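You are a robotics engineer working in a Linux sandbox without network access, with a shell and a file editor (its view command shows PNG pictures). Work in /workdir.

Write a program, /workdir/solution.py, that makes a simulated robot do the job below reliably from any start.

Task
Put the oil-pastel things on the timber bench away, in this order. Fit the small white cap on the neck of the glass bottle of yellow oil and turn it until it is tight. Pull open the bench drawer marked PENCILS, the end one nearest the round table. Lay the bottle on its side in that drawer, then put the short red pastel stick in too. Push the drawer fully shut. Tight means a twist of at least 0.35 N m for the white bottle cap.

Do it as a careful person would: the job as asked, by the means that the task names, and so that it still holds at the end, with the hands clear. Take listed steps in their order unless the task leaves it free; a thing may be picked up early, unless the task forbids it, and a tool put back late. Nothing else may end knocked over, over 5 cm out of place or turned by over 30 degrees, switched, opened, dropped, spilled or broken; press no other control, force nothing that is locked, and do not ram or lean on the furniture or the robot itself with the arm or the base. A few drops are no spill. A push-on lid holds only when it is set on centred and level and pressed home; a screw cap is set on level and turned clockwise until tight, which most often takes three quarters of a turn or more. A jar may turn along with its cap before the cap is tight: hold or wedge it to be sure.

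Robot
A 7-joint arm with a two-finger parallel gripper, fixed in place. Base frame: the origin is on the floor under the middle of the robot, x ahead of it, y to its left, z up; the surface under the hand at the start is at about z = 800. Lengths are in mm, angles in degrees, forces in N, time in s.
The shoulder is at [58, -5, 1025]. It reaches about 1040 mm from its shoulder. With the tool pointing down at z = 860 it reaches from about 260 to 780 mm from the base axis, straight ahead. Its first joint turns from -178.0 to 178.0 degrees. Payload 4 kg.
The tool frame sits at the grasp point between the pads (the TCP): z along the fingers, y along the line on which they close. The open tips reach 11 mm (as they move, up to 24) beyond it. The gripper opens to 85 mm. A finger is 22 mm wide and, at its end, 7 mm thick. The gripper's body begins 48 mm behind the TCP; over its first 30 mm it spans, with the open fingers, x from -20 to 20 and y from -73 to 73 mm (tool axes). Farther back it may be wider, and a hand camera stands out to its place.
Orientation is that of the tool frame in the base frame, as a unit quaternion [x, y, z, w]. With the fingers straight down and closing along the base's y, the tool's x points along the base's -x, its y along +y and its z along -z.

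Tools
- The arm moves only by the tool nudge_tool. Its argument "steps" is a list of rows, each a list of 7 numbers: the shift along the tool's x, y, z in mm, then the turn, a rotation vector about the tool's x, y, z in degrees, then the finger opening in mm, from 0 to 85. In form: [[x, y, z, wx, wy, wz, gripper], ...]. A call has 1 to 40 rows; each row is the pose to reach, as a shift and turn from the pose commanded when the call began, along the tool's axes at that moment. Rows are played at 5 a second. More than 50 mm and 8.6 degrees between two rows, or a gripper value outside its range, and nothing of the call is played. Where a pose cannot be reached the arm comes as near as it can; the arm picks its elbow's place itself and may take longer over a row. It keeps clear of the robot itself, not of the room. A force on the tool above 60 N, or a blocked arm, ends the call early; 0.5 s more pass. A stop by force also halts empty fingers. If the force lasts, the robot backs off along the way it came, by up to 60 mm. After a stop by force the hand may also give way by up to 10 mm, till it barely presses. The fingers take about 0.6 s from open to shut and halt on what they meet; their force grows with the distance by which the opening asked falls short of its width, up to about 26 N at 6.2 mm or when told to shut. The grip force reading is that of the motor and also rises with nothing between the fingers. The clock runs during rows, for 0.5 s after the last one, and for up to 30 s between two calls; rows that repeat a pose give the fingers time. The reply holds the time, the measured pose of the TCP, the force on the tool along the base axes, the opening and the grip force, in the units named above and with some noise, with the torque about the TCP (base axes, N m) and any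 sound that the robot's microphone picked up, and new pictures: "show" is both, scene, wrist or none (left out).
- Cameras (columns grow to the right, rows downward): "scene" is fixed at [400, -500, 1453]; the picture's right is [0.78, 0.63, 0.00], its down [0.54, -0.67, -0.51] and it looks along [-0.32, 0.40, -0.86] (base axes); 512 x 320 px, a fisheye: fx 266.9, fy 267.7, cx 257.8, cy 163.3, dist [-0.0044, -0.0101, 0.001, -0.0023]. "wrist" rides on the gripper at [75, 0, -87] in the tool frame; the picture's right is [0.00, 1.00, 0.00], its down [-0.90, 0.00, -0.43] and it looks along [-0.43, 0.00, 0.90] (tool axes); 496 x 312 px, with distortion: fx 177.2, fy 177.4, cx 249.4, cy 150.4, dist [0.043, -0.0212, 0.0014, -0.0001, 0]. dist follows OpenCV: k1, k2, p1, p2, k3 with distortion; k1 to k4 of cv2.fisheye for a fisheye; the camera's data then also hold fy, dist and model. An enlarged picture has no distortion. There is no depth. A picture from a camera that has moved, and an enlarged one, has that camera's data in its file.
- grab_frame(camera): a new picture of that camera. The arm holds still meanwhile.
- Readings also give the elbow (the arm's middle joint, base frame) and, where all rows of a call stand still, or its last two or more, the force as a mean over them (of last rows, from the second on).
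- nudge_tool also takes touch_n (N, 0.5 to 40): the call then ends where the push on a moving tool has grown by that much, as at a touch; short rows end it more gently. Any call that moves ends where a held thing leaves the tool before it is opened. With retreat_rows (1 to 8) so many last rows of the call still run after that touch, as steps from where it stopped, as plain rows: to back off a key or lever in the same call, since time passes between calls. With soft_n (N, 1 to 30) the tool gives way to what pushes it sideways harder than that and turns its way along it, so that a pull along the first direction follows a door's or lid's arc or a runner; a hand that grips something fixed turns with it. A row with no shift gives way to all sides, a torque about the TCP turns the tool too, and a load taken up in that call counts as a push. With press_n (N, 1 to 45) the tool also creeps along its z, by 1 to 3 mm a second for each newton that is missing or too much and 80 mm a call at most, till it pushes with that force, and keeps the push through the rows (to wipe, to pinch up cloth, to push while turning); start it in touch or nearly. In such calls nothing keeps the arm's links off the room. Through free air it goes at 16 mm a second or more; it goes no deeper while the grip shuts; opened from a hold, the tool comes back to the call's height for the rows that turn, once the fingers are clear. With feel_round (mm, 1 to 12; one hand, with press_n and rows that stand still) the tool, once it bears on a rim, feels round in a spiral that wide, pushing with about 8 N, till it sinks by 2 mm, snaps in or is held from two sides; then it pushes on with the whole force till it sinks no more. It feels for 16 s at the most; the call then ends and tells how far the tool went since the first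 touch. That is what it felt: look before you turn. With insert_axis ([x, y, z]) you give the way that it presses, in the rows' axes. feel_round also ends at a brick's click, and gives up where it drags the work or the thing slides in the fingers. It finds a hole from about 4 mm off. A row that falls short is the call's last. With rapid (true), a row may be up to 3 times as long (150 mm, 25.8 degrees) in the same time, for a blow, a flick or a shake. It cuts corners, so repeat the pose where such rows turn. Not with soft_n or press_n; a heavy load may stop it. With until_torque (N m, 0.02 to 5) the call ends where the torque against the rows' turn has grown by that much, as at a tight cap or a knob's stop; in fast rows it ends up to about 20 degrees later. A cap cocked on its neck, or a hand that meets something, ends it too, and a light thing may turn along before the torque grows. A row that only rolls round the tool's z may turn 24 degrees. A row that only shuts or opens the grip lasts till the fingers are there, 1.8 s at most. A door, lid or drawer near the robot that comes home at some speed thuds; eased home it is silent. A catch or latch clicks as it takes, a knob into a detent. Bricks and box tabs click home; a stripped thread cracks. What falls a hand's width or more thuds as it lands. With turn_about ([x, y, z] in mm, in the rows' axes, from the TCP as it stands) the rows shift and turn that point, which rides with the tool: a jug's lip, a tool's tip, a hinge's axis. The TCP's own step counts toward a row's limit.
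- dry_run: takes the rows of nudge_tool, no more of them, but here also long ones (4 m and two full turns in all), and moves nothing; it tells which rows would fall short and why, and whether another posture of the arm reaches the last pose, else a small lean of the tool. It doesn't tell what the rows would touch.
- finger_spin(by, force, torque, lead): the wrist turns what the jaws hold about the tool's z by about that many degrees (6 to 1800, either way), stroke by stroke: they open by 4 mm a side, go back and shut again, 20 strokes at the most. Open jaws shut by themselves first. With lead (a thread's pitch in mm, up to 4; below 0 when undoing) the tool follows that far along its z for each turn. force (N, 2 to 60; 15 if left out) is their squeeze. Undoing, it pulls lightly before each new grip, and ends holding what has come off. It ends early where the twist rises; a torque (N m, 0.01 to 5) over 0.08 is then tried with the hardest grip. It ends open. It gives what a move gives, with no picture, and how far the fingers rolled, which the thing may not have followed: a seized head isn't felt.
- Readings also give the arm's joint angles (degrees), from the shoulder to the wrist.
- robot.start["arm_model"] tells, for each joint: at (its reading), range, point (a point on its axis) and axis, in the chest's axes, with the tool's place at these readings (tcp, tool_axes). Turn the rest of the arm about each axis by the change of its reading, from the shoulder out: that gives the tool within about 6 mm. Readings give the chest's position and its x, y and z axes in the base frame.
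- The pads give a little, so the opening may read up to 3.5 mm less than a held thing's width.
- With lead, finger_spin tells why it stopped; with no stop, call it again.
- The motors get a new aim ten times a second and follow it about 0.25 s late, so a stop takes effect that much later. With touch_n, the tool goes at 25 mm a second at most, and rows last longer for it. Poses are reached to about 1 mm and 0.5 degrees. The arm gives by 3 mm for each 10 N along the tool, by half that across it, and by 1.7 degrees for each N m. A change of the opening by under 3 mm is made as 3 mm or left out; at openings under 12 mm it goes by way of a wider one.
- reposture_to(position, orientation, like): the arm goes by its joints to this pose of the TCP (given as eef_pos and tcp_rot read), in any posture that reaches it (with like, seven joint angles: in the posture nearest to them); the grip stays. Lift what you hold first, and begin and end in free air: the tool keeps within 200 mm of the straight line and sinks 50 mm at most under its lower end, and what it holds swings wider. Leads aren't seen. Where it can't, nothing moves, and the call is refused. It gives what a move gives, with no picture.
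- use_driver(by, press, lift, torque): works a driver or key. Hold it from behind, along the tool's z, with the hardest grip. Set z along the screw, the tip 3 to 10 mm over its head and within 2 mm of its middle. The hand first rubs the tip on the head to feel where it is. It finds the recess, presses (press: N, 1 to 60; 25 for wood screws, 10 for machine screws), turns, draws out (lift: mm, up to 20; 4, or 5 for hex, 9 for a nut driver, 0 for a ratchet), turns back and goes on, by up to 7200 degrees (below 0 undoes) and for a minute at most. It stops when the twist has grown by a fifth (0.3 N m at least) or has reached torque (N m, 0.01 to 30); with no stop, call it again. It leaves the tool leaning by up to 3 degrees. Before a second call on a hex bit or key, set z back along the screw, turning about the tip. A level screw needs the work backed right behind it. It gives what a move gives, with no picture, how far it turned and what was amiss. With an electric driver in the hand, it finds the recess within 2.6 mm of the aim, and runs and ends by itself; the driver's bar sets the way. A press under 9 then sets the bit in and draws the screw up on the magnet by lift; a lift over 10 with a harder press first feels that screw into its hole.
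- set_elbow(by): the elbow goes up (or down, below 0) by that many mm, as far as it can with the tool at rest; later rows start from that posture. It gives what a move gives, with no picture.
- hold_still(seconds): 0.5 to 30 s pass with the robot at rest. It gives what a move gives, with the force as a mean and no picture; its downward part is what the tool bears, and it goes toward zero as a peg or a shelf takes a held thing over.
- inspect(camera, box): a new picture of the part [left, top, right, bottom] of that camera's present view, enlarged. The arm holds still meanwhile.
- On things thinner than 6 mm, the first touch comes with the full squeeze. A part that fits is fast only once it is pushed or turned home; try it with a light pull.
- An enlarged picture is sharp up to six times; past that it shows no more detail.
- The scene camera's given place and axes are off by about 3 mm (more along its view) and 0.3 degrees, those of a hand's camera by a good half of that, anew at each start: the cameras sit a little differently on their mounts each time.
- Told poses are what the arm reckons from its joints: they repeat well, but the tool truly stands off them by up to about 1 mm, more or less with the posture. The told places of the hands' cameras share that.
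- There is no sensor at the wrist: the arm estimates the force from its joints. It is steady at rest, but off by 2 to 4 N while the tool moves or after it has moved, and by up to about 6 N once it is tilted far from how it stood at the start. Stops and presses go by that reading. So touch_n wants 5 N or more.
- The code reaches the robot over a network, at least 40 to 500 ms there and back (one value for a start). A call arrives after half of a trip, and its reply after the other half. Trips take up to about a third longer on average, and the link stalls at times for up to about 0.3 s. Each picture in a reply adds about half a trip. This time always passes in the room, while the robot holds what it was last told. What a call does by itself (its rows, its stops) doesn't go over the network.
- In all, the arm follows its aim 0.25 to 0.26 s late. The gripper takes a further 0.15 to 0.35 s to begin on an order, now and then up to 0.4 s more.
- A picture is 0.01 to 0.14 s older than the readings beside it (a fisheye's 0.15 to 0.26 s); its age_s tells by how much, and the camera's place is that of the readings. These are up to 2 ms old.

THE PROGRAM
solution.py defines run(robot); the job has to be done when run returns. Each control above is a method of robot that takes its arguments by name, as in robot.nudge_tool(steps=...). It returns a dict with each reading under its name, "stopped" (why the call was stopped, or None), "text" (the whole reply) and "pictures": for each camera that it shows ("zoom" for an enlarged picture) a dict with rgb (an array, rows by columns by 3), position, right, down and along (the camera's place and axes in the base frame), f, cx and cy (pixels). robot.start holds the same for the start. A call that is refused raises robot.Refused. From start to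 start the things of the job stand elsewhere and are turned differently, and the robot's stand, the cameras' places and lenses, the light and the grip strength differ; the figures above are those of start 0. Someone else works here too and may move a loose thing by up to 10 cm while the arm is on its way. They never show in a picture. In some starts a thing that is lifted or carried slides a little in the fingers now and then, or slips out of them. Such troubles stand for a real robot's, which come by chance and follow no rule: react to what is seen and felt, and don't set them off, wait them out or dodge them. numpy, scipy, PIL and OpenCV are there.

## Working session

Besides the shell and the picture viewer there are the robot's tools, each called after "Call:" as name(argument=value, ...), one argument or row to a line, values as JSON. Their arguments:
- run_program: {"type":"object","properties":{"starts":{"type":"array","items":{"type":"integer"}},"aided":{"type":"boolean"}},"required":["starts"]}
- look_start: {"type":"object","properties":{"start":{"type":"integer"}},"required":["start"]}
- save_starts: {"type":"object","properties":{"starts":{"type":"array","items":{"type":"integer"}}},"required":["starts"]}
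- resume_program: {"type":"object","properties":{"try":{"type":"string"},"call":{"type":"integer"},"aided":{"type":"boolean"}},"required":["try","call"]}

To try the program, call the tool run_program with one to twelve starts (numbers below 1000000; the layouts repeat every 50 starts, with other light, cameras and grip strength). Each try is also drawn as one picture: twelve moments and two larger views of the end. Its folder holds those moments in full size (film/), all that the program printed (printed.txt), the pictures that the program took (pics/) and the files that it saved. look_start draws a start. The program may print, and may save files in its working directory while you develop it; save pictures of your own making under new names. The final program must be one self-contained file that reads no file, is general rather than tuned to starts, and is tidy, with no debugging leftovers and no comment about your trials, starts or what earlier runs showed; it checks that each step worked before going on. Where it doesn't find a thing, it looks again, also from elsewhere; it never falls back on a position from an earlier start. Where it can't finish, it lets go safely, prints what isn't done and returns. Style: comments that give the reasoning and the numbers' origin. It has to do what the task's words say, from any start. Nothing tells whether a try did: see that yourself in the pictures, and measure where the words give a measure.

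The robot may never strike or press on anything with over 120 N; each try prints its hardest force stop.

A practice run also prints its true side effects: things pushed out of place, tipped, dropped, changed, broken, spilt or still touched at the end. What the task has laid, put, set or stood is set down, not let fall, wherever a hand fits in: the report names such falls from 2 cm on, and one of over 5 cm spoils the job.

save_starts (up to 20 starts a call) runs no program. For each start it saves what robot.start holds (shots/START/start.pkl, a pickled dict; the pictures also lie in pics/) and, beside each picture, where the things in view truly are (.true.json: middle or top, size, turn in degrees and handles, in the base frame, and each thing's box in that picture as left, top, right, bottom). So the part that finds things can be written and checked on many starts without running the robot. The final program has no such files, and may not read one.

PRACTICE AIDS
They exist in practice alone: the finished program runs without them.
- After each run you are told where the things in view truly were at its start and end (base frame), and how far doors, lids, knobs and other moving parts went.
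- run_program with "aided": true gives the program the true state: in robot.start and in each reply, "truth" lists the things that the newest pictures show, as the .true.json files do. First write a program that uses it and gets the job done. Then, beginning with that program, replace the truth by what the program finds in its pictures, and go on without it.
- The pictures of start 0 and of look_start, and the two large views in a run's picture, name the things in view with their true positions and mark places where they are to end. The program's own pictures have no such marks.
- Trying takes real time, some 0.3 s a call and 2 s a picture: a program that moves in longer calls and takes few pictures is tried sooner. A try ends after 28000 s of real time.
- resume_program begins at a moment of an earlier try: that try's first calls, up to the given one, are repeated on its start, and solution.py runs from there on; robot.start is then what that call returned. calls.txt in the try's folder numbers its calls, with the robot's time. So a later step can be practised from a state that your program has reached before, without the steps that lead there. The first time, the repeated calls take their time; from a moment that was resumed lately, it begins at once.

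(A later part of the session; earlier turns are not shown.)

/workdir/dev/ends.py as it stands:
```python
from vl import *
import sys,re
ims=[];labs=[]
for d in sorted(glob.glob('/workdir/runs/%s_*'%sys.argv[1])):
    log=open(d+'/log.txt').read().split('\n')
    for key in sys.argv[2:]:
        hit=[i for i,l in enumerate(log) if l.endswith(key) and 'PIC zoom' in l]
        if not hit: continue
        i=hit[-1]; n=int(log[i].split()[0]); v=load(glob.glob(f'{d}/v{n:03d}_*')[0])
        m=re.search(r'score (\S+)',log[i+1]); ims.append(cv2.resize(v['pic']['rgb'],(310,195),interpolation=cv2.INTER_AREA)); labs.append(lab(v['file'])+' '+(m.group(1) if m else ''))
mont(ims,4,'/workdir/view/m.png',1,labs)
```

Call:
run_program(
  starts=[90,91,92,93,94,95,96,97,98,99,145,148],
)

```text
start 90: the program ran to its end; ended at 309 s after 161 calls; force stops 0; side effects: none; picture: runs/059_start90/film.png
truly, at the start (base frame, mm): linseed oil bottle middle [690.0, 565.0, 871.0], turned 106.0 degrees; pencils drawer middle [733.0, 397.0, 670.0], slid to 0.0 (shut 0.0, open 340.0); dark red pastel middle [675.0, 491.0, 806.0], turned -86.0 degrees; white bottle cap middle [550.0, 330.0, 811.0], turned 0.0 degrees
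truly, at the end (base frame, mm): pencils drawer middle [733.0, 397.0, 670.0], slid to 0.0 (shut 0.0, open 340.0)
truly, parts that move: pencils drawer slides from 0 (shut) to 340 (open) mm: 0 at the start, 0 to 296 on the way, 0 at the end; rags drawer slides from 0 (shut) to 340 (open) mm: 0 at the start, 0 to 0 on the way, 0 at the end

start 91: the program ran to its end; ended at 337 s after 178 calls; force stops 0; side effects: none; picture: runs/059_start91/film.png
truly, at the start (base frame, mm): linseed oil bottle middle [533.0, -207.0, 871.0], turned 49.0 degrees; pencils drawer middle [799.0, -237.0, 670.0], slid to 0.0 (shut 0.0, open 340.0); dark red pastel middle [896.0, -80.0, 806.0], turned 65.0 degrees
truly, at the end (base frame, mm): pencils drawer middle [799.0, -237.0, 670.0], slid to -0.0 (shut 0.0, open 340.0)
truly, parts that move: pencils drawer slides from 0 (shut) to 340 (open) mm: 0 at the start, 0 to 296.6 on the way, -0 at the end; rags drawer slides from 0 (shut) to 340 (open) mm: 0 at the start, 0 to 0 on the way, 0 at the end

start 92: the program ran to its end; ended at 306 s after 151 calls; force stops 0; side effects: none; picture: runs/059_start92/film.png
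truly, at the start (base frame, mm): linseed oil bottle middle [584.0, 679.0, 871.0], turned -132.0 degrees; pencils drawer middle [783.0, 447.0, 670.0], slid to 0.0 (shut 0.0, open 340.0); dark red pastel middle [655.0, 349.0, 806.0], turned -41.0 degrees; white bottle cap middle [600.0, 380.0, 811.0], turned 0.0 degrees
truly, at the end (base frame, mm): pencils drawer middle [783.0, 447.0, 670.0], slid to 0.0 (shut 0.0, open 340.0)
truly, parts that move: pencils drawer slides from 0 (shut) to 340 (open) mm: 0 at the start, 0 to 295.6 on the way, 0 at the end; rags drawer slides from 0 (shut) to 340 (open) mm: 0 at the start, 0 to 0 on the way, 0 at the end

start 93: the program ran to its end; ended at 348 s after 166 calls; force stops 0; side effects: none; picture: runs/059_start93/film.png
truly, at the start (base frame, mm): linseed oil bottle middle [672.0, -411.0, 871.0], turned 114.0 degrees; pencils drawer middle [682.0, -304.0, 670.0], slid to 0.0 (shut 0.0, open 340.0); dark red pastel middle [815.0, -172.0, 806.0], turned 62.0 degrees
truly, at the end (base frame, mm): pencils drawer middle [682.0, -304.0, 670.0], slid to -0.0 (shut 0.0, open 340.0)
truly, parts that move: pencils drawer slides from 0 (shut) to 340 (open) mm: 0 at the start, 0 to 296.6 on the way, -0 at the end; rags drawer slides from 0 (shut) to 340 (open) mm: 0 at the start, 0 to 0 on the way, 0 at the end

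start 94: the program ran to its end; ended at 326 s after 168 calls; force stops 0; side effects: none; picture: runs/059_start94/film.png
truly, at the start (base frame, mm): linseed oil bottle middle [716.0, 14.0, 871.0], turned 32.0 degrees; pencils drawer middle [753.0, 121.0, 670.0], slid to 0.0 (shut 0.0, open 340.0); dark red pastel middle [602.0, 216.0, 806.0], turned -123.0 degrees
truly, at the end (base frame, mm): pencils drawer middle [753.0, 121.0, 670.0], slid to -0.0 (shut 0.0, open 340.0)
truly, parts that move: pencils drawer slides from 0 (shut) to 340 (open) mm: 0 at the start, 0 to 294 on the way, -0 at the end; rags drawer slides from 0 (shut) to 340 (open) mm: 0 at the start, 0 to 0 on the way, 0 at the end

start 95: the program ran to its end; ended at 333 s after 172 calls; force stops 0; side effects: none; picture: runs/059_start95/film.png
truly, at the start (base frame, mm): linseed oil bottle middle [313.0, 778.0, 871.0], turned -107.0 degrees; pencils drawer middle [233.0, 797.0, 670.0], slid to 0.0 (shut 0.0, open 340.0); dark red pastel middle [238.0, 609.0, 806.0], turned -80.0 degrees
truly, at the end (base frame, mm): pencils drawer middle [233.0, 797.0, 670.0], slid to -0.0 (shut 0.0, open 340.0)
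truly, parts that move: pencils drawer slides from 0 (shut) to 340 (open) mm: 0 at the start, 0 to 299.3 on the way, -0 at the end; rags drawer slides from 0 (shut) to 340 (open) mm: 0 at the start, 0 to 0 on the way, 0 at the end

start 96: the program ran to its end; ended at 328 s after 180 calls; force stops 0; side effects: none; picture: runs/059_start96/film.png
truly, at the start (base frame, mm): linseed oil bottle middle [630.0, 621.0, 871.0], turned 142.0 degrees; pencils drawer middle [732.0, 397.0, 670.0], slid to 0.0 (shut 0.0, open 340.0); dark red pastel middle [763.0, 509.0, 806.0], turned -93.0 degrees
truly, at the end (base frame, mm): pencils drawer middle [732.0, 397.0, 670.0], slid to 0.0 (shut 0.0, open 340.0)
truly, parts that move: pencils drawer slides from 0 (shut) to 340 (open) mm: 0 at the start, 0 to 293.5 on the way, 0 at the end; rags drawer slides from 0 (shut) to 340 (open) mm: 0 at the start, 0 to 0 on the way, 0 at the end

start 97: the program ran to its end; ended at 314 s after 172 calls; force stops 0; side effects: none; picture: runs/059_start97/film.png
truly, at the start (base frame, mm): linseed oil bottle middle [738.0, 491.0, 871.0], turned -64.0 degrees; pencils drawer middle [597.0, 367.0, 670.0], slid to 0.0 (shut 0.0, open 340.0); dark red pastel middle [462.0, 218.0, 806.0], turned 56.0 degrees
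truly, at the end (base frame, mm): pencils drawer middle [597.0, 367.0, 670.0], slid to -0.0 (shut 0.0, open 340.0)
truly, parts that move: pencils drawer slides from 0 (shut) to 340 (open) mm: 0 at the start, 0 to 215.1 on the way, -0 at the end; rags drawer slides from 0 (shut) to 340 (open) mm: 0 at the start, 0 to 0 on the way, 0 at the end

start 98: the program ran to its end; ended at 311 s after 172 calls; force stops 0; side effects: none; picture: runs/059_start98/film.png
truly, at the start (base frame, mm): linseed oil bottle middle [556.0, 420.0, 871.0], turned -20.0 degrees; pencils drawer middle [697.0, 367.0, 670.0], slid to 0.0 (shut 0.0, open 340.0); dark red pastel middle [813.0, 314.0, 806.0], turned -66.0 degrees
truly, at the end (base frame, mm): pencils drawer middle [697.0, 367.0, 670.0], slid to 0.0 (shut 0.0, open 340.0)
truly, parts that move: pencils drawer slides from 0 (shut) to 340 (open) mm: 0 at the start, 0 to 296.4 on the way, 0 at the end; rags drawer slides from 0 (shut) to 340 (open) mm: 0 at the start, 0 to 0 on the way, 0 at the end

start 99: the program ran to its end; ended at 317 s after 149 calls; force stops 0; side effects: none; picture: runs/059_start99/film.png
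truly, at the start (base frame, mm): linseed oil bottle middle [666.0, 173.0, 871.0], turned 172.0 degrees; pencils drawer middle [697.0, 267.0, 670.0], slid to 0.0 (shut 0.0, open 340.0); dark red pastel middle [784.0, 282.0, 806.0], turned -92.0 degrees
truly, at the end (base frame, mm): pencils drawer middle [697.0, 267.0, 670.0], slid to 0.0 (shut 0.0, open 340.0)
truly, parts that move: pencils drawer slides from 0 (shut) to 340 (open) mm: 0 at the start, 0 to 298.2 on the way, 0 at the end; rags drawer slides from 0 (shut) to 340 (open) mm: 0 at the start, 0 to 0 on the way, 0 at the end

start 145: the program ran to its end; ended at 450 s after 218 calls; force stops 0; side effects: none; picture: runs/059_start145/film.png
truly, at the start (base frame, mm): linseed oil bottle middle [313.0, 778.0, 871.0], turned -107.0 degrees; pencils drawer middle [233.0, 797.0, 670.0], slid to 0.0 (shut 0.0, open 340.0); dark red pastel middle [238.0, 609.0, 806.0], turned -80.0 degrees
truly, at the end (base frame, mm): pencils drawer middle [233.0, 797.0, 670.0], slid to 0.0 (shut 0.0, open 340.0)
truly, parts that move: pencils drawer slides from 0 (shut) to 340 (open) mm: 0 at the start, 0 to 296.9 on the way, 0 at the end; rags drawer slides from 0 (shut) to 340 (open) mm: 0 at the start, 0 to 0 on the way, 0 at the end
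!! torque 0.32
!! again bottle [143.7 648.5 873.5] [149.5 630.5 872.8]

start 148: the program ran to its end; ended at 338 s after 170 calls; force stops 0; side effects: none; picture: runs/059_start148/film.png
truly, at the start (base frame, mm): linseed oil bottle middle [556.0, 420.0, 871.0], turned -20.0 degrees; pencils drawer middle [697.0, 367.0, 670.0], slid to 0.0 (shut 0.0, open 340.0); dark red pastel middle [813.0, 314.0, 806.0], turned -66.0 degrees
truly, at the end (base frame, mm): pencils drawer middle [697.0, 367.0, 670.0], slid to 0.0 (shut 0.0, open 340.0)
truly, parts that move: pencils drawer slides from 0 (shut) to 340 (open) mm: 0 at the start, 0 to 298.7 on the way, 0 at the end; rags drawer slides from 0 (shut) to 340 (open) mm: 0 at the start, 0 to 0 on the way, 0 at the end
```

```bash
cd /workdir/dev && cat parts/y_log.py; grep -v "^view" ../runs/059_start145/log.txt | cut -c1-170 | head -120; python ends.py 059 "close_look<find_again<lay_bottle" "close_look<find_again<look_again<put_pastel"
```

```text
# ================= DEV: logging
import sys, builtins, pickle, traceback
_f = open('log.txt', 'w')
def print(*a):
    builtins.print(*a, file=_f, flush=True)
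    if str(a[0]).startswith(('Stopped', '!!', 'The hand')): builtins.print(*a)
JOB = [None]; TRUTH = {}; NPIC = [0]
NAMES = {"bottle": "linseed oil bottle", "cap": "white bottle cap", "pastel": "dark red pastel"}
class Log:
    def __init__(s, r): s.r = r; s.start = r.start; s.Refused = r.Refused; s.n = 0; s.d0 = 0
    def __getattr__(s, name):
        def call(**kw):
            st = []; f = sys._getframe(1)
            while f and f.f_code.co_name not in ('repeat', 'run', '_run'): st.append(f.f_code.co_name); f = f.f_back
            try: o = getattr(s.r, name)(**kw)
            except s.Refused as e: print('REFUSED', name, e); raise
            s.n += 1
            where = '<'.join(x for x in st if x not in ('play', 'move', '<genexpr>', 'logged'))
            if 'eef_pos' in o:
                extra = [p for p in o['text'].split('\n') if p.split(':')[0] not in ('time', 'eef_pos', 'tcp_rot', 'force', 'moment', 'grip_width', 'grasp_force', 'joint angles', 'elbow', 'chest position', 'chest axes', "joints allow a turn about the tool's z of", 'truth')]
                print(s.n, f"t{o['time']:.0f}", where, 'p', o['eef_pos'], 'F', o['force'], 'M', o['moment'], 'w', o['grip_width'], o['grasp_force'], 'j', [round(j) for j in o['joint angles']], '|'.join(extra)[:400])
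                if o['stopped'] and 'touch_n' not in kw: print('!! stop', s.n, where, o['stopped'])
            else:
                TRUTH.update({k['name']: k for k in o.get('truth') or []})
                j = JOB[0]; pic = dict(*o['pictures'].values()); pic['rgb'] = cv2.imencode('.jpg', pic['rgb'], [cv2.IMWRITE_JPEG_QUALITY, 97])[1]
                pickle.dump(dict(pic=pic, truth=dict(TRUTH), pose=j.hand.pose, width=j.hand.width, pulled=j.pulled, capped=j.capped, bench=j.bench, things={k: tuple(t) for k, t in j.things.items()}),
                            open(f'v{s.n:03d}_{[x for x in st if x != "logged"][1]}.pkl', 'wb'))
                print(s.n, 'PIC', where)
            return o
        return call
def _wrap(owner, name, show):
    inner = owner[name] if isinstance(owner, dict) else getattr(owner, name)
    def logged(*a, **k):
        r = inner(*a, **k); show(r, *a); return r
    if isinstance(owner, dict): owner[name] = logged
    else: setattr(owner, name, logged)
def _err(t):
    k = TRUTH.get(NAMES[t.name]); return '' if k is None else f"err {(t.middle - k['centre'])[:2]} tilt {k.get('tilt')}"
_wrap(Eyes, 'close_look', lambda r, s, t: print('  LOOK', t.name, r[0].middle, round(float(r[0].heading)), 'lying' * r[0].lying + 'INVERTED' * bool(r[0].inverted), f'score {r[1]:.2f} change {t.change_to(r[0]):.1f}', _err(r[0])))
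_wrap(Eyes, 'find_again', lambda r, s, t: (r is None or t.change_to(r) > 15) and print('!! again', t.name, t.middle, None if r is None else r.middle))
_wrap(Eyes, 'cap_and_neck', lambda r, s, c, b: print('  CAPNECK', r, 'from', c.middle, b.middle, [TRUTH.get(NAMES[n], {}).get('centre') for n in ('cap', 'bottle')]))
_wrap(Eyes, 'find_handle', lambda r, s, b, e: print('  HANDLE' if r is not None else '!! no handle', None if r is None else (r - e) @ b[:3, :3], JOB[0].pulled))
_wrap(globals(), 'fit_bench', lambda r, v, b: print('  BENCH', r[0][:2, 3], round(heading_of(r[0][:3, 0]), 1), round(r[1], 2)))
_wrap(Job, 'tighten_cap', lambda r, s: print('  TORQUE' if r >= TIGHT else '!! torque', round(r, 2)))
_wrap(Eyes, 'sag', lambda r, s, t, g: print('  SAG' if abs(r) < 7 else '!! sag', r, t.middle))
_wrap(Job, 'let_go', lambda r, s: print('!! let go', s.hand.robot.n))
_wrap(Job, 'pick', lambda r, s, n, c, w: r is None and print('!! pick failed', n, s.hand.robot.n))
_wrap(Job, 'set_cap_on', lambda r, s, h: r or print('!! cap not on', s.hand.robot.n))
_Job = Job
class Job(_Job):
    def __init__(s, r): JOB[0] = s; _Job.__init__(s, r)
_run = run
def run(robot):
    np.set_printoptions(precision=1, suppress=True)
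    _run(Log(robot))
1 t8 reposture<travel<travel<find_bench p [290.2, 398.3, 1200.1] F [-0.2, 0.8, 0.4] M [-0.05, 0.02, -0.34] w 85.3 0.1 j [58, -4, -1, 91, 0, 58, 0] 
2 PIC view<find_bench
3 t12 reposture<travel<travel<find_bench p [520.2, -0.3, 1200.3] F [-0.1, 0.6, 0.6] M [0.21, 0.1, -0.07] w 85.3 0.1 j [4, -4, 4, 91, 0, 58, 0] 
4 PIC view<find_bench
5 t16 reposture<travel<travel<find_bench p [289.5, -398.6, 1200.0] F [0.9, 0.0, -0.1] M [0.19, 0.15, -0.14] w 85.3 0.1 j [-55, -4, 5, 92, 0, 58, 0] 
6 PIC view<find_bench
7 t24 reposture<reposture<travel<travel<look_from_above<find_bench p [618.8, 92.5, 1198.0] F [0.0, -1.5, 1.0] M [0.28, -0.07, -0.04] w 85.3 0.1 j [9, 12, -1, 74, 1, 61, -
8 t28 reposture<reposture<travel<travel<look_from_above<find_bench p [193.6, 653.7, 1166.1] F [1.1, 0.2, -0.4] M [-0.03, 0.2, 0.01] w 85.3 0.1 j [78, 27, -1, 57, 1, 64, 0
9 PIC view<find_bench
  BENCH [-49.8 601.5] 89.7 0.64
10 t29 reposture<travel<travel<look_from_above<need<cap_bottle p [192.9, 660.1, 1166.1] F [0.7, 0.0, -0.2] M [-0.15, 0.12, -0.06] w 85.3 0.1 j [78, 28, -1, 55, 1, 65, 0] 
11 PIC view<need<cap_bottle
12 PIC zoom<close_look<find<need<cap_bottle
  LOOK bottle [313.6 775.4 871. ] 0  score 0.63 change 1.4 
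13 PIC zoom<close_look<find<need<cap_bottle
  LOOK cap [ 51.6 728.7 811. ] 0  score 0.71 change 2.2 
14 PIC zoom<close_look<find<need<cap_bottle
  LOOK pastel [238.3 607.  806. ] 10 lying score 0.79 change 2.4 
15 t40 reposture<travel<travel<pick<move_on_bench<rearrange<cap_bottle p [283.7, 684.6, 1020.0] F [0.9, 2.2, -0.8] M [0.0, 0.24, -0.15] w 85.3 0.1 j [72, 33, 0, 106, 0, -
16 t41 grip<pick<move_on_bench<rearrange<cap_bottle p [283.7, 684.6, 1020.1] F [0.8, 2.4, -0.7] M [-0.02, 0.24, -0.17] w 85.3 0.0 j [72, 33, 0, 106, 0, -27, 0] mean force
17 PIC zoom<close_look<find_again<look_again<pick<move_on_bench<rearrange<cap_bottle
  LOOK bottle [313.9 776.7 870. ] 0  score 0.62 change 1.6 
18 t44 go<pick<move_on_bench<rearrange<cap_bottle p [284.6, 687.1, 874.5] F [0.0, 1.5, 1.6] M [-0.28, 0.15, -0.11] w 85.3 0.0 j [71, 52, -1, 109, 0, -49, 1] 
19 PIC zoom<close_look<find_again<look_again<pick<move_on_bench<rearrange<cap_bottle
  LOOK bottle [314.1 776.2 870.2] 0  score 0.55 change 0.6 
20 t45 go<pick<move_on_bench<rearrange<cap_bottle p [284.2, 684.9, 876.1] F [0.3, 1.9, 1.2] M [-0.21, 0.18, -0.16] w 85.3 0.1 j [71, 51, -1, 109, 0, -49, 1] 
21 t47 go<pick<move_on_bench<rearrange<cap_bottle p [297.5, 725.5, 857.9] F [1.5, 0.3, -0.9] M [0.1, 0.11, 0.08] w 85.3 0.0 j [71, 56, -1, 100, -1, -44, 1] 
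22 PIC zoom<close_look<find_again<look_again<pick<move_on_bench<rearrange<cap_bottle
  LOOK bottle [313.9 776.9 869.5] 0  score 0.55 change 1.1 
23 t51 feel<pick<move_on_bench<rearrange<cap_bottle p [312.8, 773.8, 838.2] F [1.3, 2.3, -0.5] M [0.02, 0.14, 0.0] w 85.3 0.0 j [71, 61, -1, 88, 0, -38, 1] 
24 t52 go<settle<pick<move_on_bench<rearrange<cap_bottle p [313.2, 773.3, 837.9] F [0.9, 3.1, 0.1] M [-0.15, 0.13, -0.11] w 85.3 0.0 j [71, 62, -1, 89, 0, -38, 1] 
25 t54 grip<pick<move_on_bench<rearrange<cap_bottle p [312.8, 773.0, 837.9] F [-0.2, 4.0, 0.1] M [-0.1, 0.16, -0.08] w 55.6 27.0 j [71, 62, -1, 89, 0, -38, 1] mean force:
26 t56 go<move_on_bench<rearrange<cap_bottle p [313.9, 773.3, 853.0] F [0.6, 3.5, -4.1] M [-0.14, 0.08, -0.27] w 55.6 26.4 j [71, 60, -1, 89, 0, -37, 1] 
27 t60 go<move_on_bench<rearrange<cap_bottle p [147.4, 642.0, 851.8] F [1.3, 2.8, -3.5] M [-0.23, 0.22, 0.12] w 55.6 26.6 j [53, 56, -13, 110, 57, -51, -7] 
28 t62 feel<set_down<move_on_bench<rearrange<cap_bottle p [147.1, 642.3, 843.4] F [0.7, 1.1, -2.7] M [-0.28, 0.08, -0.05] w 55.6 26.9 j [53, 57, -13, 110, 57, -51, -6] st
29 t64 grip<set_down<move_on_bench<rearrange<cap_bottle p [147.3, 641.6, 843.1] F [0.5, 2.1, 0.1] M [-0.25, 0.11, -0.07] w 85.3 0.1 j [53, 57, -13, 110, 57, -51, -6] mean
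30 t67 go<move_on_bench<rearrange<cap_bottle p [182.3, 556.1, 876.6] F [0.8, 2.0, -0.9] M [-0.34, 0.22, 0.15] w 85.3 0.0 j [43, 50, -11, 121, 65, -56, -6] 
31 t69 go<move_on_bench<rearrange<cap_bottle p [183.1, 556.7, 1020.0] F [0.7, 2.4, -0.6] M [-0.34, 0.19, 0.15] w 85.3 0.0 j [41, 29, -14, 118, 80, -49, -35] 
32 t74 reposture<travel<travel<pick<move_on_bench<rearrange<cap_bottle p [409.1, 714.4, 1119.1] F [0.6, 1.1, -1.1] M [0.11, 0.03, -0.33] w 85.3 0.0 j [58, 35, -14, 73, 45
33 t78 reposture<travel<travel<pick<move_on_bench<rearrange<cap_bottle p [57.4, 680.4, 1019.8] F [1.1, 0.6, 0.1] M [-0.08, 0.17, -0.11] w 85.3 0.1 j [85, 50, -11, 35, 4, 
34 t80 grip<pick<move_on_bench<rearrange<cap_bottle p [57.4, 680.4, 1019.8] F [1.0, 0.4, 0.0] M [-0.06, 0.17, -0.11] w 60.5 0.1 j [85, 50, -11, 35, 4, 87, 30] mean force:
35 PIC zoom<close_look<find_again<look_again<pick<move_on_bench<rearrange<cap_bottle
  LOOK cap [ 50.9 729.5 811.8] 0  score 0.77 change 1.3 
36 t83 go<pick<move_on_bench<rearrange<cap_bottle p [57.4, 717.2, 897.5] F [0.0, -0.4, 0.0] M [0.12, -0.08, 0.01] w 60.5 0.1 j [85, 59, -11, 38, 5, 74, 30] 
37 PIC zoom<close_look<find_again<look_again<pick<move_on_bench<rearrange<cap_bottle
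  LOOK cap [ 50.6 730.  811.2] 0  score 0.73 change 0.8 
38 t84 go<pick<move_on_bench<rearrange<cap_bottle p [57.8, 717.6, 897.2] F [-0.6, -0.2, 0.1] M [0.02, -0.13, -0.03] w 60.5 0.0 j [84, 60, -11, 37, 5, 75, 31] 
39 t86 go<pick<move_on_bench<rearrange<cap_bottle p [55.2, 722.5, 866.8] F [-0.5, -0.1, 2.4] M [-0.02, -0.01, -0.01] w 60.5 0.2 j [85, 61, -11, 40, 5, 70, 30] 
40 PIC zoom<close_look<find_again<look_again<pick<move_on_bench<rearrange<cap_bottle
  LOOK cap [ 50.6 730.2 810.5] 0  score 0.72 change 0.8 
41 t89 feel<pick<move_on_bench<rearrange<cap_bottle p [51.4, 728.2, 827.3] F [0.0, -0.9, 2.1] M [0.12, -0.02, -0.18] w 60.5 0.1 j [85, 65, -11, 40, 5, 68, 30] 
42 t90 go<settle<pick<move_on_bench<rearrange<cap_bottle p [52.3, 729.0, 828.9] F [-0.5, -1.0, 1.4] M [0.16, -0.03, -0.2] w 60.5 0.1 j [85, 65, -11, 40, 5, 68, 30] 
43 t91 go<settle<pick<move_on_bench<rearrange<cap_bottle p [51.7, 728.2, 829.0] F [-0.3, -0.4, 0.6] M [0.09, 0.01, -0.2] w 60.5 0.0 j [85, 64, -11, 41, 5, 67, 30] 
44 t93 grip<pick<move_on_bench<rearrange<cap_bottle p [51.6, 728.3, 828.9] F [-0.2, -0.5, 0.5] M [0.08, -0.01, -0.19] w 34.0 27.2 j [85, 64, -11, 41, 5, 67, 30] mean forc
45 t94 go<move_on_bench<rearrange<cap_bottle p [51.0, 728.0, 842.6] F [-0.2, -0.2, -0.7] M [-0.07, 0.01, -0.12] w 34.0 26.8 j [85, 64, -11, 40, 5, 69, 30] 
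46 t96 go<move_on_bench<rearrange<cap_bottle p [3.4, 651.9, 842.6] F [0.3, -0.2, 0.6] M [-0.09, 0.12, -0.07] w 34.0 27.1 j [86, 52, -13, 65, 6, 55, 28] 
47 t99 feel<set_down<move_on_bench<rearrange<cap_bottle p [4.1, 652.4, 828.9] F [-0.2, -0.1, 1.9] M [-0.15, 0.01, -0.08] w 34.0 27.3 j [86, 53, -13, 66, 6, 54, 29] stoppe
48 t101 grip<set_down<move_on_bench<rearrange<cap_bottle p [3.8, 651.4, 828.4] F [-0.6, 0.1, 0.9] M [-0.17, -0.02, -0.13] w 60.5 0.2 j [86, 53, -13, 66, 6, 53, 29] mean f
49 t102 go<move_on_bench<rearrange<cap_bottle p [10.3, 641.8, 897.7] F [-0.8, -0.3, -0.2] M [0.04, -0.14, -0.24] w 60.5 0.1 j [85, 47, -14, 64, 6, 61, 29] 
50 t104 go<move_on_bench<rearrange<cap_bottle p [10.6, 641.3, 1019.7] F [-0.9, -0.9, 0.3] M [0.08, -0.17, -0.24] w 60.5 0.1 j [86, 43, -14, 49, 6, 80, 28] 
51 t109 reposture<travel<travel<pick<cap_bottle p [4.5, 630.6, 1019.9] F [-0.1, -1.6, 0.8] M [0.3, -0.03, -0.11] w 60.5 0.1 j [89, 51, -21, 34, 16, 96, 74] 
52 t110 grip<pick<cap_bottle p [4.5, 630.5, 1020.3] F [0.0, -1.5, 0.9] M [0.29, -0.01, -0.1] w 60.5 0.1 j [89, 51, -21, 34, 16, 96, 74] mean force: [-0.12, -1.59, 0.9]
53 PIC zoom<close_look<find_again<look_again<pick<cap_bottle
  LOOK cap [  2.8 655.2 811.5] 0  score 0.73 change 2.1 
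54 t112 go<pick<cap_bottle p [2.7, 654.6, 895.9] F [0.8, -1.1, 1.5] M [0.24, 0.18, -0.01] w 60.5 0.2 j [88, 57, -20, 44, 17, 81, 73] 
55 PIC zoom<close_look<find_again<look_again<pick<cap_bottle
  LOOK cap [  2.3 655.4 810.5] 0  score 0.73 change 1.1 
56 t114 go<pick<cap_bottle p [1.8, 655.1, 896.9] F [0.8, -0.4, 1.1] M [0.15, 0.19, -0.01] w 60.5 0.1 j [88, 58, -20, 43, 17, 82, 73] 
57 t116 go<pick<cap_bottle p [3.0, 655.7, 864.7] F [-0.6, -0.9, 1.1] M [0.2, 0.09, 0.04] w 60.5 0.1 j [88, 59, -20, 47, 18, 76, 72] 
58 PIC zoom<close_look<find_again<look_again<pick<cap_bottle
  LOOK cap [  2.3 655.2 810.2] 0  score 0.71 change 0.4 
59 t118 feel<pick<cap_bottle p [1.9, 655.3, 825.5] F [-0.2, -0.5, 1.6] M [0.06, -0.03, 0.07] w 60.5 0.2 j [88, 61, -20, 50, 18, 72, 71] 
60 t120 go<settle<pick<cap_bottle p [1.9, 655.4, 826.0] F [0.1, -0.8, 1.3] M [0.17, 0.01, 0.01] w 60.5 0.1 j [88, 61, -20, 49, 18, 72, 72] 
61 t122 grip<pick<cap_bottle p [1.8, 655.3, 825.9] F [-0.1, -0.7, 1.1] M [0.17, -0.02, 0.03] w 34.3 26.5 j [88, 61, -20, 49, 18, 72, 71] mean force: [0.0, -0.87, 1.09]
62 t123 go<cap_bottle p [1.8, 654.2, 867.2] F [0.8, 0.4, 0.2] M [-0.26, 0.07, 0.0] w 34.3 26.8 j [88, 58, -20, 47, 18, 77, 72] 
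63 t125 go<cap_bottle p [3.8, 640.2, 994.5] F [-0.6, -0.5, 0.5] M [0.13, -0.05, -0.22] w 34.3 26.4 j [89, 53, -21, 36, 17, 93, 74] 
64 t129 go<cap_bottle p [146.6, 645.5, 995.5] F [-0.3, -0.6, 0.6] M [0.07, 0.03, 0.03] w 34.3 26.8 j [76, 56, -30, 29, 25, 98, 145] 
65 PIC zoom<close_look<find_again<look_again<cap_bottle
  LOOK bottle [143.7 648.5 870. ] 40  score 0.63 change 5.0 
66 t130 go<set_cap_on<cap_bottle p [143.6, 648.3, 982.1] F [0.4, -0.5, 1.2] M [0.04, 0.06, 0.02] w 34.3 27.3 j [76, 56, -30, 32, 25, 95, 144] 
67 PIC zoom<cap_and_neck<set_cap_on<cap_bottle
  CAPNECK (array([142.5, 650.5, 966. ]), array([143.5, 648.4, 943.2])) from [144.  648.8 966.5] [143.7 648.5 870. ] [None, None]
68 t132 go<settle<set_cap_on<cap_bottle p [144.7, 646.0, 974.5] F [0.3, -0.8, 1.3] M [0.04, -0.01, -0.04] w 34.3 26.5 j [74, 56, -30, 34, 24, 93, 144] 
69 t135 feel<set_cap_on<cap_bottle p [145.5, 645.4, 953.0] F [-0.9, -0.3, 1.7] M [0.08, 0.14, 0.0] w 34.3 26.7 j [73, 56, -31, 39, 24, 89, 143] stopped in row 12: the for
70 t137 press<run_cap_down<cap_bottle p [145.0, 645.9, 953.2] F [-0.5, -1.4, 10.2] M [0.11, 0.27, -0.03] w 34.3 27.2 j [74, 56, -30, 39, 25, 89, 143] mean force: [-0.09, 
71 t145 twist<run_cap_down<cap_bottle p [145.6, 645.4, 950.2] F [0.5, -1.9, 10.3] M [-0.24, 0.12, 0.04] w 34.3 27.0 j [88, 53, 16, 40, -13, 88, -112] 
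72 t148 press<run_cap_down<cap_bottle p [145.2, 645.5, 950.4] F [0.0, -1.1, 0.9] M [0.0, -0.14, -0.11] w 34.3 27.0 j [88, 53, 16, 40, -13, 88, -112] mean force: [0.14, -1
73 t150 grip<run_cap_down<cap_bottle p [144.7, 645.5, 950.3] F [-0.9, -0.2, 0.8] M [0.09, -0.24, -0.06] w 85.3 0.1 j [88, 54, 16, 40, -13, 88, -112] mean force: [-0.4, -0
74 t153 go<tighten_cap<cap_bottle p [144.6, 645.6, 915.1] F [0.2, -0.8, 0.2] M [0.13, -0.07, 0.06] w 85.3 0.1 j [84, 54, 4, 45, -3, 81, -52] 
75 t155 turn_step<tighten_cap<cap_bottle p [144.4, 645.6, 915.3] F [0.0, -1.1, 0.2] M [0.17, -0.09, 0.05] w 85.3 0.0 j [84, 54, 4, 45, -4, 81, -55] 
76 t157 turn_step<tighten_cap<cap_bottle p [145.0, 645.6, 915.3] F [-1.2, -0.7, 0.1] M [0.11, -0.27, -0.01] w 85.3 0.1 j [84, 54, 5, 45, -4, 81, -59] 
77 t158 turn_step<tighten_cap<cap_bottle p [144.6, 645.9, 915.5] F [-1.1, -1.1, -0.1] M [0.13, -0.24, 0.02] w 85.3 0.0 j [84, 54, 6, 45, -5, 81, -62] 
78 t160 turn_step<tighten_cap<cap_bottle p [144.7, 645.9, 915.1] F [-1.7, -0.7, -0.3] M [0.04, -0.32, 0.08] w 85.3 0.1 j [85, 54, 7, 45, -6, 81, -66] 
79 t161 go<settle<tighten_cap<cap_bottle p [143.9, 645.2, 909.8] F [-0.6, -0.9, 0.7] M [-0.01, -0.12, 0.0] w 85.3 0.0 j [85, 54, 7, 46, -6, 80, -66] 
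80 t164 feel<tighten_cap<cap_bottle p [144.8, 645.7, 898.0] F [-0.5, -0.9, 1.4] M [-0.02, -0.02, -0.06] w 85.3 0.1 j [85, 54, 6, 47, -6, 78, -66] stopped in row 8: the fo
81 t166 turn_step<tighten_cap<cap_bottle p [144.7, 646.4, 897.7] F [-0.7, -2.4, 15.3] M [-0.15, 0.02, -0.03] w 85.3 0.1 j [85, 54, 6, 48, -6, 77, -66] mean force: [-0.56,
82 t167 turn_step<tighten_cap<cap_bottle p [145.0, 646.8, 897.6] F [-1.2, -4.8, 23.5] M [-0.13, -0.07, -0.09] w 85.3 0.1 j [85, 54, 6, 49, -5, 77, -66] mean force: [-1.13
83 t169 turn_step<tighten_cap<cap_bottle p [144.9, 647.2, 897.6] F [-0.8, -4.8, 31.8] M [-0.21, 0.04, -0.08] w 85.3 0.1 j [85, 54, 6, 49, -6, 76, -66] mean force: [-0.73,
84 t171 turn_step<tighten_cap<cap_bottle p [145.0, 647.3, 897.6] F [-1.5, -3.0, 38.6] M [-0.38, 0.03, -0.09] w 85.3 0.0 j [85, 53, 6, 50, -6, 76, -66] mean force: [-1.43,
85 t173 turn_step<tighten_cap<cap_bottle p [145.0, 647.5, 897.5] F [-1.1, -3.3, 43.4] M [-0.44, 0.05, -0.07] w 85.3 0.0 j [85, 53, 6, 50, -6, 75, -66] mean force: [-0.93,
86 t175 turn_step<tighten_cap<cap_bottle p [145.3, 647.4, 897.5] F [-0.8, -0.2, 43.4] M [-0.65, 0.13, 0.11] w 85.3 0.1 j [85, 53, 7, 50, -6, 75, -70] 
87 t177 turn_step<tighten_cap<cap_bottle p [145.1, 647.4, 897.4] F [-0.6, -1.5, 43.7] M [-0.57, 0.07, 0.15] w 85.3 0.0 j [85, 53, 8, 50, -7, 76, -73] 
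88 t178 turn_step<tighten_cap<cap_bottle p [145.3, 647.3, 897.4] F [-2.0, -1.2, 44.4] M [-0.46, -0.12, 0.3] w 85.3 0.0 j [86, 53, 9, 50, -7, 75, -76] 
89 t180 turn_step<tighten_cap<cap_bottle p [145.3, 647.2, 897.4] F [-1.6, -2.2, 44.3] M [-0.32, -0.15, 0.25] w 85.3 0.0 j [86, 53, 10, 50, -8, 76, -80] 
90 t182 turn_step<tighten_cap<cap_bottle p [145.8, 646.2, 897.4] F [-0.2, -0.6, 43.0] M [-0.35, -0.02, 0.29] w 85.3 0.1 j [86, 53, 10, 50, -9, 76, -84] 
91 t184 turn_step<tighten_cap<cap_bottle p [146.2, 646.4, 897.5] F [-1.2, -2.1, 43.8] M [-0.43, -0.05, 0.29] w 85.3 0.0 j [86, 53, 11, 51, -9, 75, -87] 
92 t186 turn_step<tighten_cap<cap_bottle p [146.4, 646.4, 897.3] F [-0.7, -2.4, 45.5] M [-0.47, -0.16, 0.32] w 85.3 0.0 j [87, 53, 12, 51, -10, 75, -90] 
93 t188 turn_step<tighten_cap<cap_bottle p [146.7, 645.7, 897.4] F [0.0, -1.9, 45.7] M [-0.54, -0.01, 0.41] w 85.3 0.1 j [87, 53, 13, 50, -11, 76, -94] 
94 t190 turn_step<tighten_cap<cap_bottle p [146.9, 645.3, 897.4] F [-0.6, -1.5, 44.7] M [-0.5, 0.0, 0.48] w 85.3 0.1 j [87, 53, 14, 51, -12, 75, -98] 
95 t194 turn_step<tighten_cap<cap_bottle p [145.3, 645.6, 898.8] F [-0.9, -0.1, 0.9] M [0.05, -0.07, 0.04] w 85.3 0.1 j [87, 54, 14, 47, -12, 79, -99] mean force: [-0.54,
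96 t195 go<tighten_cap<cap_bottle p [144.5, 644.9, 928.0] F [0.0, -0.6, -0.7] M [0.05, 0.05, -0.2] w 85.3 0.1 j [87, 53, 14, 44, -11, 83, -100] 
!! torque 0.32
97 t199 go<tighten_cap<cap_bottle p [144.3, 645.6, 916.3] F [0.5, -1.3, 1.3] M [0.21, 0.1, 0.01] w 85.3 0.0 j [83, 54, 1, 45, -1, 81, -40] 
98 t201 turn_step<tighten_cap<cap_bottle p [144.3, 645.5, 916.3] F [0.7, -0.2, 1.2] M [0.03, 0.15, -0.07] w 85.3 0.0 j [83, 54, 2, 45, -1, 81, -43] 
99 t202 turn_step<tighten_cap<cap_bottle p [144.2, 645.5, 916.2] F [0.4, -0.1, 1.3] M [0.04, 0.1, -0.13] w 85.3 0.1 j [84, 54, 3, 45, -2, 82, -47] 
100 t204 turn_step<tighten_cap<cap_bottle p [144.8, 645.4, 916.2] F [0.2, 0.0, 0.6] M [0.04, 0.04, -0.04] w 85.3 0.1 j [84, 54, 4, 45, -2, 82, -51] 
101 t206 turn_step<tighten_cap<cap_bottle p [144.2, 645.2, 915.4] F [-0.5, -0.2, 0.4] M [0.0, -0.08, -0.05] w 85.3 0.1 j [84, 54, 4, 45, -3, 81, -54] 
102 t207 go<settle<tighten_cap<cap_bottle p [144.5, 645.3, 910.3] F [-0.6, 0.0, 1.4] M [-0.01, -0.05, -0.01] w 85.3 0.0 j [84, 54, 4, 45, -3, 81, -54] 
103 t210 feel<tighten_cap<cap_bottle p [144.3, 645.4, 897.9] F [-0.7, -1.0, 2.7] M [0.15, 0.04, 0.01] w 85.3 0.1 j [84, 54, 4, 47, -3, 79, -54] stopped in row 7: the forc
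104 t212 turn_step<tighten_cap<cap_bottle p [144.3, 645.8, 897.6] F [-1.1, -2.1, 15.4] M [0.08, 0.04, -0.02] w 85.3 0.1 j [84, 54, 4, 48, -3, 78, -54] mean force: [-1.18,
```

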